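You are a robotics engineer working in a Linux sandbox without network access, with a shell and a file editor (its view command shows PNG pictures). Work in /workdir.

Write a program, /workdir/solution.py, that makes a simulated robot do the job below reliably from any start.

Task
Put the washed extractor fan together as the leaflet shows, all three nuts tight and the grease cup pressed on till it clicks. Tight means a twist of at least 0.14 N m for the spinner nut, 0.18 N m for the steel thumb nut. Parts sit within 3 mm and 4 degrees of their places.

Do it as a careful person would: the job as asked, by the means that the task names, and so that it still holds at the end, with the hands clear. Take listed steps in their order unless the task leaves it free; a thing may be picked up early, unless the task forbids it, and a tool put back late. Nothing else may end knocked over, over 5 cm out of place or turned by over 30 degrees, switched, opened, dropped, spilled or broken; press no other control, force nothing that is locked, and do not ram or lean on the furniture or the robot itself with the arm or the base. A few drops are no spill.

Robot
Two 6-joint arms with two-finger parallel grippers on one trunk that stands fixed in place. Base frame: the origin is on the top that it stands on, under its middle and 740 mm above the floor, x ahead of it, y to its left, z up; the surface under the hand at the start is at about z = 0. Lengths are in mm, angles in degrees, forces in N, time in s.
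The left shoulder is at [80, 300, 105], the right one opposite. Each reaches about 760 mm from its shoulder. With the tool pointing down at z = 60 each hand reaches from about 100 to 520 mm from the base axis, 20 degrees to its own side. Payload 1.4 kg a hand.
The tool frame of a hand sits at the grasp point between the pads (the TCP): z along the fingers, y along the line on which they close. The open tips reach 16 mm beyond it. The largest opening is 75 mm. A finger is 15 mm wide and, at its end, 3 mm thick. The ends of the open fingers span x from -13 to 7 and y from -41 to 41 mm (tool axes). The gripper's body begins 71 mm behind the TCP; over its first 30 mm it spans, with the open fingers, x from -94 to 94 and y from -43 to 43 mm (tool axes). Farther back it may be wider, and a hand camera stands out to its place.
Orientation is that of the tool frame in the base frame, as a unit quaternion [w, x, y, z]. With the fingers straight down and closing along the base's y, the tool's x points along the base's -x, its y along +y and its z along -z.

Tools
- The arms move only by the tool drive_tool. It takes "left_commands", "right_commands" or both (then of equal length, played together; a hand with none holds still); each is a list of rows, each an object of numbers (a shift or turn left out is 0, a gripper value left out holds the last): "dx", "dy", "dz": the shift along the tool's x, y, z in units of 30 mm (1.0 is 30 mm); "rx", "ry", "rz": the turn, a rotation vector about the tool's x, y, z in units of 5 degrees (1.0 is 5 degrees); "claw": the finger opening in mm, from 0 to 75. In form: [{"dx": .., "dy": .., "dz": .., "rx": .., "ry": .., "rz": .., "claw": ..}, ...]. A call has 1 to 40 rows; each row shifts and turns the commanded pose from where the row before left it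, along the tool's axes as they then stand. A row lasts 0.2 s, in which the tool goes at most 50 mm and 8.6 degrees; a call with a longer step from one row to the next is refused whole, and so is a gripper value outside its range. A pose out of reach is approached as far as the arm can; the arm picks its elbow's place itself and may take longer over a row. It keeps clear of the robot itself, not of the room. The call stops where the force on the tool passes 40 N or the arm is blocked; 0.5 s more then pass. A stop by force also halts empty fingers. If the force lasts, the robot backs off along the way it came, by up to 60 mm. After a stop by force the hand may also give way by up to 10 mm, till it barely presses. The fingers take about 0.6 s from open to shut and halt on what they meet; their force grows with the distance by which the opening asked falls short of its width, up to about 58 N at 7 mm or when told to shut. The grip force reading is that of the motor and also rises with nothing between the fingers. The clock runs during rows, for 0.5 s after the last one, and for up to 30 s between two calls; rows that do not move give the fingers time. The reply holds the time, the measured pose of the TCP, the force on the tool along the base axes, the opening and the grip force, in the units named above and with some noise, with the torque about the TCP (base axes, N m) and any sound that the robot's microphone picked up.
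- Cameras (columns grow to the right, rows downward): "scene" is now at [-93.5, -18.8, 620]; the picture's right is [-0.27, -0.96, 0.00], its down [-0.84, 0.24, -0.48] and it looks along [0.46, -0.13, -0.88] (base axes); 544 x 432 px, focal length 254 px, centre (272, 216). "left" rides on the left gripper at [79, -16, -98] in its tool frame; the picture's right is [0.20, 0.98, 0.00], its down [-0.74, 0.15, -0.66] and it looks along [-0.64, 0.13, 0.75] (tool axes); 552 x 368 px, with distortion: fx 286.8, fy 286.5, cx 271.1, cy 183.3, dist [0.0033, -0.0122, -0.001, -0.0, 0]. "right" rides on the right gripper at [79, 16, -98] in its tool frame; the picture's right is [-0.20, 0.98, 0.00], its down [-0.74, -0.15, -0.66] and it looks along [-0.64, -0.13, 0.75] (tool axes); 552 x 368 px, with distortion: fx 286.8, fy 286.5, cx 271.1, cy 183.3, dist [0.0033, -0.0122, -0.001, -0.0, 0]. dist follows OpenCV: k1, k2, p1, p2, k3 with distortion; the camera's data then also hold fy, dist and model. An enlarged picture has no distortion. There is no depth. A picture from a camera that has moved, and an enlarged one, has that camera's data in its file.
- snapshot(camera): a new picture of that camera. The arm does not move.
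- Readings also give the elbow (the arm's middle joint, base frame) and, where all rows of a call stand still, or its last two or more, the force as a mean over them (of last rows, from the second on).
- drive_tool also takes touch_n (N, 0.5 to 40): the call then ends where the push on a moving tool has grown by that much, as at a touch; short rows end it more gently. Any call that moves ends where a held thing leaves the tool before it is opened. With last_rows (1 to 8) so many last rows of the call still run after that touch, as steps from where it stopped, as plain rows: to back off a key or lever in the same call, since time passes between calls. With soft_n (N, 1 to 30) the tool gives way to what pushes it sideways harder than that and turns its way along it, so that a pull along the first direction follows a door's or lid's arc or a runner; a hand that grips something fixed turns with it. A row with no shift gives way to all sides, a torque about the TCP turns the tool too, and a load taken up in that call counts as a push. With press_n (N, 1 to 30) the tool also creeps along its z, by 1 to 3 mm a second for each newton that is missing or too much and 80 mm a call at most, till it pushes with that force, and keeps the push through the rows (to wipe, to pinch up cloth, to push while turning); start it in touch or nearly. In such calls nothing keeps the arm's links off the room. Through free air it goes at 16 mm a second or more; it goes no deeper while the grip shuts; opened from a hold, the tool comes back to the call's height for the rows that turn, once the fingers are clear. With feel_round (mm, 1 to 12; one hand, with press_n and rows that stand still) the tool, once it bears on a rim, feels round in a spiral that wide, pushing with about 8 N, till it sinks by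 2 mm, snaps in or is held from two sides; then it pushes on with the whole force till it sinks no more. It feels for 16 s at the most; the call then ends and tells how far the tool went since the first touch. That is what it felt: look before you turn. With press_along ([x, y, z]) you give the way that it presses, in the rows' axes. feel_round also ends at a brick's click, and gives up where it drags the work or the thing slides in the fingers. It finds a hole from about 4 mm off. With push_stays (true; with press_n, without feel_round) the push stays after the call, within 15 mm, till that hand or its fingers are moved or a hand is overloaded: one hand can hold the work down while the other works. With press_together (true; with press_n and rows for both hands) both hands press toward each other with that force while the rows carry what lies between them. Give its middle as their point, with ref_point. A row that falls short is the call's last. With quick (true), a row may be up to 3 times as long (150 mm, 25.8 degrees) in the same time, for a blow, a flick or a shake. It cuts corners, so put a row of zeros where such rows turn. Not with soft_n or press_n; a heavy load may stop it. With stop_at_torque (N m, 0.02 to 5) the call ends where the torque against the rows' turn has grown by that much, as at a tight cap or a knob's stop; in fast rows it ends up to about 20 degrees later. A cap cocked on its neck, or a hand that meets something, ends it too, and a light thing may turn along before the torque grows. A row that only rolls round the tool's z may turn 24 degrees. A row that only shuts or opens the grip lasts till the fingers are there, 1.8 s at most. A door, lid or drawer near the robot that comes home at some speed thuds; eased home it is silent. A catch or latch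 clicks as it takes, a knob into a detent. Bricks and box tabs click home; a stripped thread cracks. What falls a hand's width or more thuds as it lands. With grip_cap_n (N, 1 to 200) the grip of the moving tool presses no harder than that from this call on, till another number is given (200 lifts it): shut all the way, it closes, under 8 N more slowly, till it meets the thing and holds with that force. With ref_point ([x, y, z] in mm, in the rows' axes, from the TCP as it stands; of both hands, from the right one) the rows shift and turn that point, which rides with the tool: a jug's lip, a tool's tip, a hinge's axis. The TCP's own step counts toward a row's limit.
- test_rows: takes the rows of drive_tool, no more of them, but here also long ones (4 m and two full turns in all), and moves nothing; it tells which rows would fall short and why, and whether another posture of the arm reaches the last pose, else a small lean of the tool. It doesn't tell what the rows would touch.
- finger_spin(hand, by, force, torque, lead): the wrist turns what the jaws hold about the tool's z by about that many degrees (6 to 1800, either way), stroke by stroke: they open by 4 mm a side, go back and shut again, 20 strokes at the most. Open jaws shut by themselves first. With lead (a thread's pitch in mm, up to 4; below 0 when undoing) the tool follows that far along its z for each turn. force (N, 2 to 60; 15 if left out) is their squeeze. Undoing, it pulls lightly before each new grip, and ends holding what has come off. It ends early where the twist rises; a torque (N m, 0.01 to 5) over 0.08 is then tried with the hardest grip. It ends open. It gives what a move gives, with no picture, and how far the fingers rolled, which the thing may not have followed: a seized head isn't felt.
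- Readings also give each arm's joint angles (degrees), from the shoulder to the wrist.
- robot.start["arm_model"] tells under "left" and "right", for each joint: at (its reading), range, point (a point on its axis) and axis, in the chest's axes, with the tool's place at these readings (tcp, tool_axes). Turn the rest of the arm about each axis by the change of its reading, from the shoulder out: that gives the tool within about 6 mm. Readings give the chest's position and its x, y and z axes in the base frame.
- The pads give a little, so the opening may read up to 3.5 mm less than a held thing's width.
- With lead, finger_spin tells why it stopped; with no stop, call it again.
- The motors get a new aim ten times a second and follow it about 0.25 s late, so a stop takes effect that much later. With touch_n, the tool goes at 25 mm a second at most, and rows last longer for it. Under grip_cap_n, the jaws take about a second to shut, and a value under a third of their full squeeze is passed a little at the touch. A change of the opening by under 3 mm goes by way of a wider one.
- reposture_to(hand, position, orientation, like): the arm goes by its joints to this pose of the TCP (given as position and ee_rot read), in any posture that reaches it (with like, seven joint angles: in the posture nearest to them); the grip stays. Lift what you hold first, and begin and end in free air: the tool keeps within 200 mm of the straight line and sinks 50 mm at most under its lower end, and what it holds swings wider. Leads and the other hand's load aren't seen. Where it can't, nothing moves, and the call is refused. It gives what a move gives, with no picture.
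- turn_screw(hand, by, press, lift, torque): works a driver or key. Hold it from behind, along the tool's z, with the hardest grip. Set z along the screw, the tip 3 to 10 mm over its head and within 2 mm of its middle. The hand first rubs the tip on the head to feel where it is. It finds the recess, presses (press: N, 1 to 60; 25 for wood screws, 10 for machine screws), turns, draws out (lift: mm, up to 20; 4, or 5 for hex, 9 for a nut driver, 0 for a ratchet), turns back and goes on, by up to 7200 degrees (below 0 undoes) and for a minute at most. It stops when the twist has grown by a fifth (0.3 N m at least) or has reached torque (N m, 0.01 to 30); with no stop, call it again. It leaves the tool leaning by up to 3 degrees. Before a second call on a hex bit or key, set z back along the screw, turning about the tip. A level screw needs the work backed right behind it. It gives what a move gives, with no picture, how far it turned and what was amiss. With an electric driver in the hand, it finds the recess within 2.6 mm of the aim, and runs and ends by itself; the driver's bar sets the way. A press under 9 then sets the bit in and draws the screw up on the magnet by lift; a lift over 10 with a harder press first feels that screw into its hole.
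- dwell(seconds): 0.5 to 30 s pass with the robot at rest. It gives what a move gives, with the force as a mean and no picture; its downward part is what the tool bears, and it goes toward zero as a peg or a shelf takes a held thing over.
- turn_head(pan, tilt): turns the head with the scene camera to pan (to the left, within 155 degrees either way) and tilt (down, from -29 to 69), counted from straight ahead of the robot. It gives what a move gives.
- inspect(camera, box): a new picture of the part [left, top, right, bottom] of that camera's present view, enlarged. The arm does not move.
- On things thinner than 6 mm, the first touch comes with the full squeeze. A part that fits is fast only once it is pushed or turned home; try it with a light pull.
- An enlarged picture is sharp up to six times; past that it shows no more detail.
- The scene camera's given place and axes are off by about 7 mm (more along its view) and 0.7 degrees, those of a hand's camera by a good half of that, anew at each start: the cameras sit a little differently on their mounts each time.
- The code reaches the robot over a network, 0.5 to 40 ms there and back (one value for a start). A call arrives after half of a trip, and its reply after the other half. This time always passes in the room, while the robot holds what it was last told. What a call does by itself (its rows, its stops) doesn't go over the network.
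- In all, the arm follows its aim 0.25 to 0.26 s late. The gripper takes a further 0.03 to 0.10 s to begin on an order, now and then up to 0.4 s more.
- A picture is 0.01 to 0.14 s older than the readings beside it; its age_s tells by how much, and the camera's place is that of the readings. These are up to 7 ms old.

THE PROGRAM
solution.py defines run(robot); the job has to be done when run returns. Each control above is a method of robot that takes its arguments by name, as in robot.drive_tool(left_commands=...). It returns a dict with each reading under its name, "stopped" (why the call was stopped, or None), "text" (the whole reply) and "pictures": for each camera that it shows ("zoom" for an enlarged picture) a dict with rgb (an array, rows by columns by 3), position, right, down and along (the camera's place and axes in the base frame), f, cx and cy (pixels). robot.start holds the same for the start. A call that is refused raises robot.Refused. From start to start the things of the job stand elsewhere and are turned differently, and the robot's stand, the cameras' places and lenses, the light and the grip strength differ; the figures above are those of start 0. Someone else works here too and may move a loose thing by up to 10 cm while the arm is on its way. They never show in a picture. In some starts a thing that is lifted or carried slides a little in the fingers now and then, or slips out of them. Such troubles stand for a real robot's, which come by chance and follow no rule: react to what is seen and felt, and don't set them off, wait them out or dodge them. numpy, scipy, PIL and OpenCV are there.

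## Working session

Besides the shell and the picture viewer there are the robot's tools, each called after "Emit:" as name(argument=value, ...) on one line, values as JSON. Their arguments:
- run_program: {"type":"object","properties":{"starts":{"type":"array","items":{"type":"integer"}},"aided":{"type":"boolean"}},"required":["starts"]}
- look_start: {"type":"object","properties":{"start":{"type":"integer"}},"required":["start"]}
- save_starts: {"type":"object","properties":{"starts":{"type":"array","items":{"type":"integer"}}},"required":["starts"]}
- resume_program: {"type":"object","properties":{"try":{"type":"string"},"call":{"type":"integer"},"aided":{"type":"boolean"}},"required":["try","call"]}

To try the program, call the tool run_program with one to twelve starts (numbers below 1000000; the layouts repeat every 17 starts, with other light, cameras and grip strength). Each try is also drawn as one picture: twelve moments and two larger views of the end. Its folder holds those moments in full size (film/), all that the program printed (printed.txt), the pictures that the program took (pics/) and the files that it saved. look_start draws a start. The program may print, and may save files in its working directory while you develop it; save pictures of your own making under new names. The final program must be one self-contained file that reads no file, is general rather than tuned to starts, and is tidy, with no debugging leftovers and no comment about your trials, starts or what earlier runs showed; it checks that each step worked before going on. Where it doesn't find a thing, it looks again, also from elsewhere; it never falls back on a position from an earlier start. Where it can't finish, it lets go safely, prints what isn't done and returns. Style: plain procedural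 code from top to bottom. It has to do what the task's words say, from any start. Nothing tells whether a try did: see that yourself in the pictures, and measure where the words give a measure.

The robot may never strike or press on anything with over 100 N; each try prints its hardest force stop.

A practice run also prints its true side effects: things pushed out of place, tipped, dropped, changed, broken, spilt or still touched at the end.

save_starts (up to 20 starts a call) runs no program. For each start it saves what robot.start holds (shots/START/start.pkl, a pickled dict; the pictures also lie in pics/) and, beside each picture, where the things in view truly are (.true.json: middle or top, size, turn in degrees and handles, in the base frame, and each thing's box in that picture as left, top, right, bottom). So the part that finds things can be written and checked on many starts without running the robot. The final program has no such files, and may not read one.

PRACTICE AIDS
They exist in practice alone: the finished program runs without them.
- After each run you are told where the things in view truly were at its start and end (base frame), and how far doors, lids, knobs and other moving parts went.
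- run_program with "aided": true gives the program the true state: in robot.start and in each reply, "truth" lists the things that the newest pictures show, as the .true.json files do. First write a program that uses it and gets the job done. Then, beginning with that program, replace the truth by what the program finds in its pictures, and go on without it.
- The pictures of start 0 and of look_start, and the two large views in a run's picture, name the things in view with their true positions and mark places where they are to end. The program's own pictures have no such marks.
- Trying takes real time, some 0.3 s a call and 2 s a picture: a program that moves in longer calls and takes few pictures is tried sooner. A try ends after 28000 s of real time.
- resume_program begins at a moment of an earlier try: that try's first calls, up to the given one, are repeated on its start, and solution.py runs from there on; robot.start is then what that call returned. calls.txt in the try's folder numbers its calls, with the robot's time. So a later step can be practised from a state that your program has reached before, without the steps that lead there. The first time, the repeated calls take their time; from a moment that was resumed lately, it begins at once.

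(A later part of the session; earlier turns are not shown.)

```bash
cd /workdir; wc -l src/*; ls runs | tail -30; free -m; nproc
```

```text
  179 src/10_geom.py
  124 src/20_models.py
  235 src/30_vision.py
  314 src/40_motion.py
   94 src/50_calib.py
  107 src/55_rest.py
  218 src/60_survey.py
  244 src/70_handle.py
  234 src/80_fit.py
   83 src/90_run.py
    6 src/build.sh
   71 src/dbg.py
   38 src/x_common.py
    6 src/x_full.py
    6 src/x_short.py
   17 src/x_survey.py
    4 src/x_t1.py
   18 src/x_t2.py
   29 src/x_t3.py
   20 src/x_t4.py
   25 src/x_t5.py
 2072 total
016_start13
016_start2
016_start3
016_start4
016_start5
016_start6
017_start10
017_start11
017_start12
017_start14
017_start15
017_start16
017_start17
017_start18
017_start23
017_start30
017_start9
018_start16
019_start1
019_start10
019_start11
019_start14
019_start15
019_start16
019_start2
019_start3
019_start30
019_start5
019_start6
019_start7
               total        used        free      shared  buff/cache   available
Mem:            3984         353        3582          13         272        3631
Swap:              0           0           0
2
```

```bash
cd /workdir/src; cat 10_geom.py 20_models.py 30_vision.py
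```

```text
"""Puts the extractor fan together: spacer, wheel, spinner nut, cowl, guard, thumb nuts, grease cup.

Every part is found by fitting its outline to the edges in pictures. The arms' readings are
corrected by a calibration made at the start against the motor plate. Poses are 4 x 4 matrices,
lengths are in mm and angles in degrees.
"""
import itertools

import cv2
import numpy as np
from scipy.spatial.transform import Rotation

S = {}  # all that is known of the robot and the things, filled by run()

SIDE = {'left': 1.0, 'right': -1.0}
OTHER = {'left': 'right', 'right': 'left'}
UP = np.array([0.0, 0.0, 1.0])
DOWN = np.diag([-1.0, 1.0, -1.0])
TCP_FROM_WRIST = np.array([44.0, 0.0, 166.3])
UPPER_ARM, FOREARM = 264.0, np.array([-60.0, 0.0, 245.0])


# ---------------------------------------------------------------- geometry

def norm(v):
    return np.linalg.norm(v, axis=-1)


def unit(v):
    return np.asarray(v, float) / (norm(v)[..., None] + 1e-12)


def wrap(angle, period=360.0):
    return (angle + period / 2) % period - period / 2


def heading(v):
    return float(np.degrees(np.arctan2(v[1], v[0])))


def rot(vector):
    return cv2.Rodrigues(np.radians(np.asarray(vector, float)))[0]


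def rx(angle):
    return rot([angle, 0, 0])


def ry(angle):
    return rot([0, angle, 0])


def rz(angle):
    return rot([0, 0, angle])


def turn_of(T):
    return np.degrees(Rotation.from_matrix(T[:3, :3]).as_rotvec())


def swing(a, b):
    """The shortest rotation that takes direction a to direction b."""
    axis = np.cross(unit(a), unit(b))
    if norm(axis) < 1e-9:
        axis = np.cross(a, [0.6, 0.8, 0.0]) * 1e-9
    return rot(unit(axis * 1e9) * np.degrees(np.arctan2(norm(axis), unit(a) @ unit(b))))


def tilt_of(T, up=UP):
    return float(np.degrees(np.arccos(np.clip(T[:3, 2] @ up, -1, 1))))


def pose(R=np.eye(3), p=(0, 0, 0)):
    T = np.eye(4)
    T[:3, :3], T[:3, 3] = R, p
    return T


def shift(x=0.0, y=0.0, z=0.0):
    return pose(p=(x, y, z))


def step(x):
    """The pose of a small shift x[:3] and turn x[3:]."""
    return pose(rot(x[3:6]), x[:3])


def inv(T):
    return pose(T[:3, :3].T, -T[:3, :3].T @ T[:3, 3])


def apply(T, points):
    return np.asarray(points, float) @ T[:3, :3].T + T[:3, 3]


def blend(A, B, t):
    return pose(A[:3, :3] @ rot(t * turn_of(inv(A) @ B)), A[:3, 3] + t * (B[:3, 3] - A[:3, 3]))


def grid(xs, ys, zs):
    return np.array(list(itertools.product(xs, ys, zs)), float)


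def ring(radius, z, count, x=0.0, y=0.0):
    a = np.linspace(0, 2 * np.pi, count, endpoint=False)
    return np.stack([x + radius * np.cos(a), y + radius * np.sin(a), np.full(count, float(z))], 1)


# ---------------------------------------------------------------- the arms' kinematics
# Joints q: swivel, shoulder, elbow, wrist pitch, wrist side lean, roll.

def arm_base(hand):
    return np.array([60.0, 300.0 * SIDE[hand], 0.0])


def nearest_hands(point):
    return sorted(S['hands'], key=lambda hand: norm(point - arm_base(hand)))


def links(hand, q):
    shoulder = pose(rz(q[0]), arm_base(hand)) @ pose(ry(q[1]), [20, 0, 105])
    elbow = shoulder @ pose(ry(q[2]), [0, 0, UPPER_ARM])
    wrist = elbow @ pose(ry(q[3] - 180), FOREARM)
    flange = wrist @ pose(rx(q[4]) @ rz(q[5]) @ DOWN, [0, 0, -74])
    return shoulder, elbow, wrist, flange, flange @ pose(p=TCP_FROM_WRIST)


def forward(hand, q):
    return links(hand, q)[-1]


def inverse(hand, T):
    """Joints for a tool pose as the motors read it; out of reach, the elbow comes out straight."""
    flange = T[:3, 3] - T[:3, :3] @ TCP_FROM_WRIST - arm_base(hand)
    swivel = heading(flange)
    M = rz(-swivel) @ T[:3, :3] @ DOWN
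    pitch = np.arctan2(M[0, 2], M[2, 2])
    out = norm(flange[:2]) + 74 * np.sin(pitch) - 20
    high = flange[2] + 74 * np.cos(pitch) - 105
    fore = norm(FOREARM)
    bend = np.arccos(np.clip((out ** 2 + high ** 2 - UPPER_ARM ** 2 - fore ** 2) / (2 * UPPER_ARM * fore), -1, 1))
    shoulder = np.arctan2(out, high) - np.arctan2(fore * np.sin(bend), UPPER_ARM + fore * np.cos(bend))
    elbow = bend - np.arctan2(FOREARM[0], FOREARM[2])
    rest = [shoulder, elbow, pitch + np.pi - shoulder - elbow,
            np.arcsin(np.clip(-M[1, 2], -1, 1)), np.arctan2(M[1, 0], M[1, 1])]
    return np.array([swivel, *np.degrees(rest)])


def leeway(q):
    """How far the joints are from the nearest end of their ranges."""
    return min(140 - abs(q[0]), q[1] + 88, 118 - q[1], 175 - q[2], (q[2] - 28) / 2,
               88 - abs(q[3]), 88 - abs(q[4]), 118 - abs(q[5]))


def footing(hand, errors):
    base = pose(p=arm_base(hand))
    return base @ step(errors[6:12]) @ inv(base)


def true_tool(hand, q, errors=None):
    """Where the tool truly is. errors: six joint offsets, the arm's footing, the tool's seat."""
    e = S['errors'][hand] if errors is None else errors
    return footing(hand, e) @ forward(hand, q + e[:6]) @ step(e[12:18])


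def joints_for(hand, T):
    """The joint readings at which the tool truly has pose T."""
    e = S['errors'][hand]
    return inverse(hand, inv(footing(hand, e)) @ T @ inv(step(e[12:18]))) - e[:6]


def joints_now(hand):
    return S['q'][hand] + [S['play'][hand], 0, 0, 0, 0, 0]


def tool_now(hand):
    return true_tool(hand, joints_now(hand))


# ---------------------------------------------------------------- the shapes of things
# circles: (x, y, radius, z); walls: (x, y, radius, foot, top); lines: pairs of points;
# solids, which hide what is behind them: (x, y, inner radius, radius, foot, top).

def rectangle(x0, y0, x1, y1, z):
    corners = [(x0, y0, z), (x1, y0, z), (x1, y1, z), (x0, y1, z)]
    return [(corners[i - 1], corners[i]) for i in range(4)]


def repeated(lines, count):
    return [tuple(np.array(line) @ rz(360 * k / count).T) for k in range(count) for line in lines]


BOARD_TOP, STUD_X = 8.0, 99.0
BLADE = np.array([(24, -11.4, 0), (58, -21, 0), (63, -19.6, 0), (70.5, -7, 0), (68.7, 8.5, 0),
                  (64, 20.3, 0), (59, 20.7, 0), (24, 11.3, 0)]) @ rx(22.7).T + [0, 0, 11]
POSTS = (STUD_X, -STUD_X)
SHAPES = {
    'board': dict(radius=478, height=8, lines=rectangle(-160, -450, 160, 450, 7.5)),
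    'leaflet': dict(lines=rectangle(-210, 0, 210, 300, 0)),
    'plate': dict(
        radius=152, height=120,
        circles=[(0, 0, 77.2, 15.2), (0, 0, 33.7, 12.2), (0, 0, 33.7, 31.6), (0, 0, 30, 36),
                 (0, 0, 3.75, 75.4), (0, 0, 2, 90)]
        + [(x, 0, r, z) for x in POSTS for r, z in ((6.35, 12.2), (6.35, 101.5), (2, 120))],
        walls=[(0, 0, 33.7, 12, 31.6), (0, 0, 3.75, 36, 75.4), (0, 0, 2.9, 76, 88.5)]
        + [(x, 0, r, a, b) for x in POSTS for r, a, b in ((6.35, 12, 101.5), (2.9, 102, 118.5))],
        lines=rectangle(-115, -100, 115, 100, 9.7) + rectangle(-45.1, -97.8, 45.1, -83.1, 12.2),
        solids=[(0, 0, -9, 33.7, 12.2, 31.6), (0, 0, -9, 30, 12, 36), (0, 0, -9, 3.75, 36, 75.4), (0, 0, -9, 2.9, 75, 89)]
        + [(x, 0, -9, r, a, b) for x in POSTS for r, a, b in ((6.35, 12.2, 101.5), (2.9, 101, 119))]),
    'spacer': dict(
        radius=12, height=10,
        circles=[(0, 0, 12, 0.3), (0, 0, 12, 9.5), (0, 0, 5.4, 10), (0, 0, 4.4, 8.8)],
        walls=[(0, 0, 12, 0.5, 9.5)],
        solids=[(0, 0, -9, 12, 0.3, 8.8), (0, 0, 5.4, 12, 0.3, 9.5)]),
    'wheel': dict(
        radius=72, height=32,
        circles=[(0, 0, 20, 29.8), (0, 0, 18, 32), (0, 0, 4.2, 32)],
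        walls=[(0, 0, 20, 20, 29.8)],
        lines=repeated([BLADE[i:i + 2] for i in (0, 2, 4, 6)], 5),
        solids=[(0, 0, -9, 20, 0, 29.8), (0, 0, -9, 18, 0, 32)],
        veils=[(x, y, -9, size, 11 - size / 3, 11 + size / 3) for r, size in ((33, 13), (54, 19)) for x, y, _ in ring(r, 0, 5)]),
    'spinner': dict(
        radius=15, height=20,
        circles=[(0, 0, 14.85, 0.6), (0, 0, 14.65, 15.1), (0, 0, 10, 20.2)],
        walls=[(0, 0, 14.85, 0.6, 14)],
        solids=[(0, 0, -9, 14.7, 0.6, 15.1), (0, 0, -9, 10, 0.6, 20.2)]),
    'cowl': dict(
        radius=82.5, height=90,
        circles=[(0, 0, 80, 0), (0, 0, 80, 90), (0, 0, 78.5, 90)],
        walls=[(0, 0, 80.8, 2, 88)],
        solids=[(0, 0, 78.5, 80, 0, 90)]),
    'guard': dict(
        radius=110, height=20,
        circles=[(0, 0, 85, 4.3), (0, 0, 85, 0), (0, 0, 79, 4.3), (0, 0, 20.3, 20.2), (0, 0, 29.9, 5)]
        + [(x, 0, r, z) for x in POSTS for r, z in ((11, 5), (11, 0), (4, 5))],
        walls=[(0, 0, 22, 5, 18)],
        lines=repeated([((32, y, 4), (77, y, 4)) for y in (-1.5, 1.5)], 8),
        solids=[(0, 0, -9, 22, 0, 18), (0, 0, -9, 20.3, 0, 20.2), (0, 0, 79, 85, 0, 4.3)] + [(x, 0, 4, 11, 0, 5) for x in POSTS],
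        veils=[(0, 0, -9, 85, 0, 4.3)]),
    'thumb': dict(
        radius=13, height=16,
        circles=[(0, 0, 12.7, 5.6), (0, 0, 12.7, 16), (0, 0, 3.25, 16), (0, 0, 7, 0)],
        walls=[(0, 0, 12.7, 5.6, 16)],
        solids=[(0, 0, -9, 12.7, 5.6, 16), (0, 0, -9, 7, 0, 16)]),
    'cup': dict(
        radius=27, height=32,
        circles=[(0, 0, 27, 0.4), (0, 0, 27, 28.9), (0, 0, 24, 32), (0, 0, 22.4, 0.4)],
        walls=[(0, 0, 27, 0.4, 28.9)],
        solids=[(0, 0, -9, 27, 0.4, 28.9), (0, 0, -9, 24, 0.4, 32)]),
}
CAMERA_MOUNT = {'left': pose(rot([-34.36, -28.02, 74.77]), [79.5, -16.2, -97.2]),
                'right': pose(rot([-29.48, -36.3, 96.84]), [79.5, 16.2, -97.7])}
FINGER_TIP = np.array([-0.5, 0.0, 16.0])
FINGER_SLICES = [(-7, 6, 3, 16), (-30, 6, 7.5, -11), (-68, 6, 28, -60), (-75, 6, 28, -75)]  # x from, x to, thickness, z


def finger_shape(hand, opening):
    """The fingers' edges that the hand's camera sees."""
    lines = []
    for side in (1, -1):
        edges = [((5.9, 3.6, 12), (5.8, 7.2, -8)), ((6, 8.9, -14), (6, 23.1, -48)), ((7.6, 0.3, 13.7), (7.6, 1.8, 13.7))]
        if opening / 2 - side * CAMERA_MOUNT[hand][1, 3] > 4:
            edges += [((-8.5, 0, 14), (-42, 1.55, -25)), ((-2.8, 0, 16), (4.2, 0, 16))]
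        else:
            edges += [((2.2, 0, 12), (7.4, 2.8, -45))]
        lines += [(np.array(edge) + [-0.1, opening / 2, 0]) * [1, side, 1] for edge in edges]
    return dict(lines=lines)


def finger_blocks(opening):
    """The corners of the convex pieces that make up the two fingers."""
    return [np.array([(x, side * (opening / 2 + y), z) for x0, x1, thick, z in pair for x in (x0, x1) for y in (0, thick)])
            for side in (1, -1) for pair in zip(FINGER_SLICES, FINGER_SLICES[1:])]


def kind(name):
    return name.split()[0]


def shape_of(name):
    return SHAPES[kind(name)]


def cover(name):
    """A shape that only hides what lies behind it."""
    return dict(veils=shape_of(name)['solids'] + shape_of(name).get('veils', []))


def hull(name):
    shape = shape_of(name)
    if name == 'plate':
        return np.array([a for a, _ in shape['lines'][:4]] + [(x, 0, 120) for x in POSTS])
    radius = 85 if name == 'guard' else shape['radius']
    count = 8 if radius < 30 else 24
    ears = [ring(11, 0, 6, x) for x in POSTS] if name == 'guard' else []
    inner = [ring(r, 0, 16) for r in (20, 45, 65)] if name in ('guard', 'wheel') else []
    return np.vstack([ring(radius, 0, count), ring(radius, shape['height'], count)] + ears + inner)


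def middle(name, T):
    return apply(T, [0, 0, shape_of(name)['height'] / 2])


# ---------------------------------------------------------------- pictures and outline fitting

def pixels(picture, points):
    """Image places of points given in the camera's frame."""
    return points[..., :2] / np.maximum(points[..., 2:], 5.0) * picture['f'] + [picture['cx'], picture['cy']]


def ray(picture, uv):
    uv = (np.asarray(uv, float) - [picture['cx'], picture['cy']]) / picture['f']
    return np.concatenate([uv, np.ones(uv.shape[:-1] + (1,))], -1)


def project(picture, points):
    return pixels(picture, apply(inv(picture['pose']), points))


def at_height(picture, uv, z):
    way, eye = ray(picture, uv) @ picture['pose'][:3, :3].T, picture['pose'][:3, 3]
    return eye + way * ((z - eye[2]) / np.minimum(way[..., 2:], -1e-3))


def sample(image, uv):
    return cv2.remap(image, uv[..., 0].astype(np.float32), uv[..., 1].astype(np.float32), cv2.INTER_LINEAR)


def camera_now(camera):
    return S['scene'] if camera == 'scene' else tool_now(camera) @ S['mount'][camera]


def robot_blocks(hand, whole):
    """Convex pieces of a hand, and with whole of its arm too, in the room's frame."""
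    T = tool_now(hand)
    blocks = [apply(T, block) for block in finger_blocks(S['read'][hand + '_grip_width'])]
    if whole:
        eye, cube = T @ CAMERA_MOUNT[hand], grid((-4, 4), (-4, 4), (-4, 4))
        blocks += [apply(T, grid((-94, 6), (-45, 45), (-66, -84))), apply(eye, grid((-11, 11), (-11, 11), (-3, -28))),
                   apply(T, np.vstack([ring(32, z, 10, -44) for z in (-84, -200)])),
                   np.vstack([apply(eye, cube - 15 * UP), apply(T, cube + [-20, 0, -105])])]
        frames = links(hand, S['q'][hand] + S['errors'][hand][:6])[:4]
        joints = apply(footing(hand, S['errors'][hand]), [arm_base(hand) + 35 * UP] + [frame[:3, 3] for frame in frames])
        ball = np.vstack([ring(42, 0, 8), ring(30, 30, 6), ring(30, -30, 6)])
        blocks += [np.vstack([a + ball, b + ball]) for a, b in zip(joints, joints[1:])]
    return blocks


def mask_robot(picture):
    camera, mask = picture['camera'], np.zeros(picture['rgb'].shape[:2], np.uint8)
    for hand in (SIDE if camera == 'scene' else [camera]):
        for block in robot_blocks(hand, camera == 'scene'):
            points = apply(inv(picture['pose']), block)
            if points[:, 2].max() > 20:
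                corners = cv2.convexHull(np.clip(pixels(picture, points), -2e4, 2e4).astype(np.int32))
                cv2.fillConvexPoly(mask, corners, 1)
    rim = 2 * int(2 + picture['f'] * (0.002 if camera == 'scene' else 0.004)) + 1
    return cv2.dilate(mask, np.ones((rim, rim), np.uint8)) > 0


def add_gradients(picture):
    image = cv2.GaussianBlur(np.sqrt(picture['rgb'].astype(np.float32) + 8), (0, 0), 0.9) * 20
    picture['gx'] = cv2.Scharr(image, cv2.CV_32F, 1, 0) / 32
    picture['gy'] = cv2.Scharr(image, cv2.CV_32F, 0, 1) / 32
    picture['grain'] = max(0.25, float(np.median(abs(picture['gx'][::3, ::3]))))
    return picture


def photo(camera, points, spare=0.0):
    """An enlarged picture round these points of the room, with so many mm to spare."""
    full = S['start']['pictures'][camera]
    size = np.array(full['rgb'].shape[1::-1], float)
    eye = camera_now(camera)
    seen = apply(inv(eye), np.atleast_2d(points))
    uv = pixels(full, seen)
    extra = spare * full['f'] / max(seen[:, 2].mean(), 50)
    low, high = np.clip(uv.min(0) - extra, 0, size), np.clip(uv.max(0) + extra, 0, size)
    box = size * np.clip(((high - low) / size).max(), 1 / 6, 1)
    corner = np.clip((low + high - box) / 2, 0, size - box)
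    reply = act('inspect', camera=camera, box=[int(v) for v in (*corner, *(corner + box))])
    picture = add_gradients(dict(reply['pictures']['zoom'], pose=eye, camera=camera))
    picture['mask'] = mask_robot(picture)
    return picture


def outline(shape, eye, spacing):
    """Points on a shape's edges as seen from eye, their directions, and which edge each is on."""
    points, ways = [], []
    for x, y, radius, z in shape.get('circles', ()):
        circle = ring(1, 0, int(np.clip(2 * np.pi * radius / spacing, 8, 120)))
        points.append(circle * radius + [x, y, z])
        ways.append(circle[:, [1, 0, 2]] * [-1, 1, 0])
    lines = list(shape.get('lines', ()))
    for x, y, radius, foot, top in shape.get('walls', ()):
        far = np.hypot(eye[0] - x, eye[1] - y)
        for side in (1, -1) if far > radius + 1 else ():
            a = np.arctan2(eye[1] - y, eye[0] - x) + side * np.arccos(radius / far)
            lines.append([(x + radius * np.cos(a), y + radius * np.sin(a), z) for z in (foot, top)])
    for a, b in np.array(lines, float):
        count = int(np.clip(norm(b - a) / spacing, 2, 60))
        points.append(a + (b - a) * (np.arange(count)[:, None] + 0.5) / count)
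        ways.append(np.tile(unit(b - a), (count, 1)))
    return np.vstack(points), np.vstack(ways), np.repeat(np.arange(len(points)), [len(p) for p in points])


def hidden(solids, eye, points, grow):
    """Which points lie behind one of these upright tubes or cylinders."""
    if not solids:
        return np.zeros(len(points), bool)
    x, y, inner, outer, foot, top = np.array(solids, float).T[:, :, None]
    vx, vy, vz = (eye - points).T
    vz = np.where(abs(vz) < 1e-6, 1e-6, vz)
    ta, tb = (foot - grow - points[:, 2]) / vz, (top + grow - points[:, 2]) / vz
    t0, t1 = np.clip(np.minimum(ta, tb), 0, 1), np.clip(np.maximum(ta, tb), 0, 1)
    px, py = points[:, 0] - x, points[:, 1] - y
    closest = np.clip(-(px * vx + py * vy) / (vx ** 2 + vy ** 2 + 1e-9), t0, t1)
    near, first, last = (np.hypot(px + t * vx, py + t * vy) for t in (closest, t0, t1))
    return ((t1 > t0) & (near < outer + grow) & (np.maximum(first, last) > inner - grow)).any(0)


def visible(picture, shape, M, others=()):
    """The edge points of a shape at pose M in the camera that are in sight, with image places and normals."""
    eye = inv(M)[:3, 3]
    points, ways, edge = outline(shape, eye, 5 * norm(eye) / picture['f'])
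    seen = apply(M, points)
    uv = pixels(picture, seen)
    along = unit(pixels(picture, apply(M, points + 0.1 * ways)) - uv)
    keep = ~hidden(shape.get('solids'), eye, points, -0.15)
    whole = max(keep.sum(), 1)
    keep &= (seen[:, 2] > 20) & (uv > 4).all(1) & (uv < np.array(picture['mask'].shape[::-1]) - 5).all(1)
    keep[keep] = ~picture['mask'][uv[keep, 1].astype(int), uv[keep, 0].astype(int)]
    for other, N in others:
        keep &= ~hidden(other.get('solids', []) + other.get('veils', []), inv(N)[:3, 3], apply(inv(N), seen), 0.8)
    return points[keep], uv[keep], along[keep, ::-1] * [1, -1], edge[keep], keep.sum() / whole


def edges_near(picture, uv, normals, reach):
    """Offsets along the normals, and strengths, of the picture's edges that run the same way."""
    offsets = np.arange(-reach - 1, reach + 2.0)
    along = normals[:, ::-1] * [-1, 1]
    gx = gy = 0
    for side in (-2, 0, 2):
        places = uv[:, None] + offsets[None, :, None] * normals[:, None] + side * along[:, None]
        gx, gy = gx + sample(picture['gx'], places) / 3, gy + sample(picture['gy'], places) / 3
    across, lengthwise = (np.sqrt(((gx * d[:, None, :1] + gy * d[:, None, 1:]) ** 2).mean(2)) for d in (normals, along))
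    a, b, c = across[:, :-2], across[:, 1:-1], across[:, 2:]
    peak = (b > a) & (b >= c) & (b > 0.4 + 1.5 * picture['grain']) & (lengthwise[:, 1:-1] < 0.5 * b)
    strength = np.where(peak, b * b / (b * b + (1.5 + 3 * picture['grain']) ** 2), 0)
    return offsets[1:-1] + np.where(peak, 0.5 * (a - c) / np.minimum(a - 2 * b + c, -1e-6), 0), strength


def align(layers, sigma, reach, x=None, rounds=7):
    """Fits unknowns x, of prior spread sigma, so that the layers' outlines lie on the pictures' edges.

    A layer is (picture, shape, function from x to the shape's pose in the camera); edges are sought
    from reach mm away. Gives x and for each layer its marks: the share of its points that lie on
    an edge, the share of them that is in sight, and the length of clear edge that it explains."""
    sigma = np.asarray(sigma, float)
    x = np.zeros(len(sigma)) if x is None else np.array(x, float)
    for turn in range(rounds):
        poses = [place(x) for _, _, place in layers]
        terms, marks = [], [(0.0, 0.0, 0.0)] * len(layers)
        for i, (picture, shape, place) in enumerate(layers):
            if 'circles' not in shape and 'lines' not in shape:
                continue
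            others = [(o[1], N) for j, (o, N) in enumerate(zip(layers, poses)) if j != i and o[0] is picture]
            points, uv, normals, edge, share = visible(picture, shape, poses[i], others)
            if len(points) < 8:
                continue
            per_mm = picture['f'] / np.median(apply(poses[i], points)[:, 2])
            finest = max(0.8, 0.2 * per_mm)
            width = finest * max(1, reach * per_mm / finest) ** max(0, 1 - turn / max(rounds - 2, 1))
            J = np.stack([((pixels(picture, apply(place(x + 0.01 * e), points)) - uv) * normals).sum(1) * 100
                          for e in np.eye(len(x))], 1)
            variance = 3 * width ** 2 + np.bincount(edge)[edge] * (0.1 * per_mm) ** 2
            length = 5 / per_mm / np.exp(-0.5 * (norm(uv[:, None] - uv) / 2) ** 2).sum(1) if turn == rounds - 1 else 0
            terms.append((i, share, length, J, width, variance, *edges_near(picture, uv, normals, int(2.5 * width + 2))))
        change = np.zeros(len(x))
        for _ in range(3):
            A, b = np.diag(1 / sigma ** 2), -x / sigma ** 2
            for i, share, length, J, width, variance, offsets, strength in terms:
                pull = strength * np.exp(-0.5 * ((offsets - (J @ change)[:, None]) / width) ** 2)
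                total = pull.sum(1)
                weight = 1 / (total + 0.2) / variance
                A += J.T @ (J * (weight * total)[:, None])
                b += J.T @ (weight * (pull * offsets).sum(1))
                marks[i] = (float((total > 0.15).mean()), float(share), float(np.sum(length * (np.minimum(total, 1) - 0.3))))
            change = np.linalg.solve(A, b)
        x += change
    return x, marks


def edge_field(picture, blur):
    """Edge directions as doubled angles, so that an outline can be slid over them."""
    if ('field', blur) not in picture:
        gx, gy = picture['gx'], picture['gy']
        xx, yy, xy = (gx * gx).mean(2), (gy * gy).mean(2), (gx * gy).mean(2)
        scale = ~picture['mask'] / (xx + yy + np.float32((1.5 + 4 * picture['grain']) ** 2))
        picture['field', blur] = [cv2.GaussianBlur(part * scale, (0, 0), blur) for part in (xx - yy, 2 * xy)]
    return picture['field', blur]


def slide(picture, shape, M, reach, others=(), blur=1.5):
    """How well a shape's outline matches the picture at every shift of up to reach pixels."""
    _, uv, normals, _, _ = visible(picture, shape, M, others)
    size = 2 * reach + 1
    score = np.zeros((size, size), np.float32)
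    A, B = edge_field(picture, blur)
    for (u, v), (a, b) in zip(np.rint(uv).astype(int) - reach, normals.astype(np.float32)):
        window = np.s_[max(v, 0):v + size, max(u, 0):u + size]
        part = A[window] * (a * a - b * b) + B[window] * (2 * a * b)
        score[max(-v, 0):max(-v, 0) + part.shape[0], max(-u, 0):max(-u, 0) + part.shape[1]] += part
    return score / (len(uv) + 10)


def best_shift(score):
    v, u = np.unravel_index(score.argmax(), score.shape)
    return np.array([u, v]) - len(score) // 2


def slid(picture, shape, M, reach, others=()):
    """The pose M, in the camera, moved across the view by up to reach mm to where the outline fits best."""
    centre = apply(M, [0, 0, shape.get('height', 0) / 2])
    per_mm = picture['f'] / max(centre[2], 60)
    moved = best_shift(slide(picture, shape, M, int(min(reach * per_mm, 150)) + 1, others))
    return shift(*moved / per_mm) @ M


def seen_at(picture, T):
    return lambda x, M=inv(picture['pose']) @ T: M


def scenery(picture, skip):
    """Layers for the things that may stand in the way of the view."""
    places = {**S['at'], **{name: tool_now(hand) @ S['grip'][hand] for hand, name in S['held'].items() if name}}
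    return [(picture, cover(name), seen_at(picture, T)) for name, T in places.items() if name not in (*skip, 'leaflet')]
```

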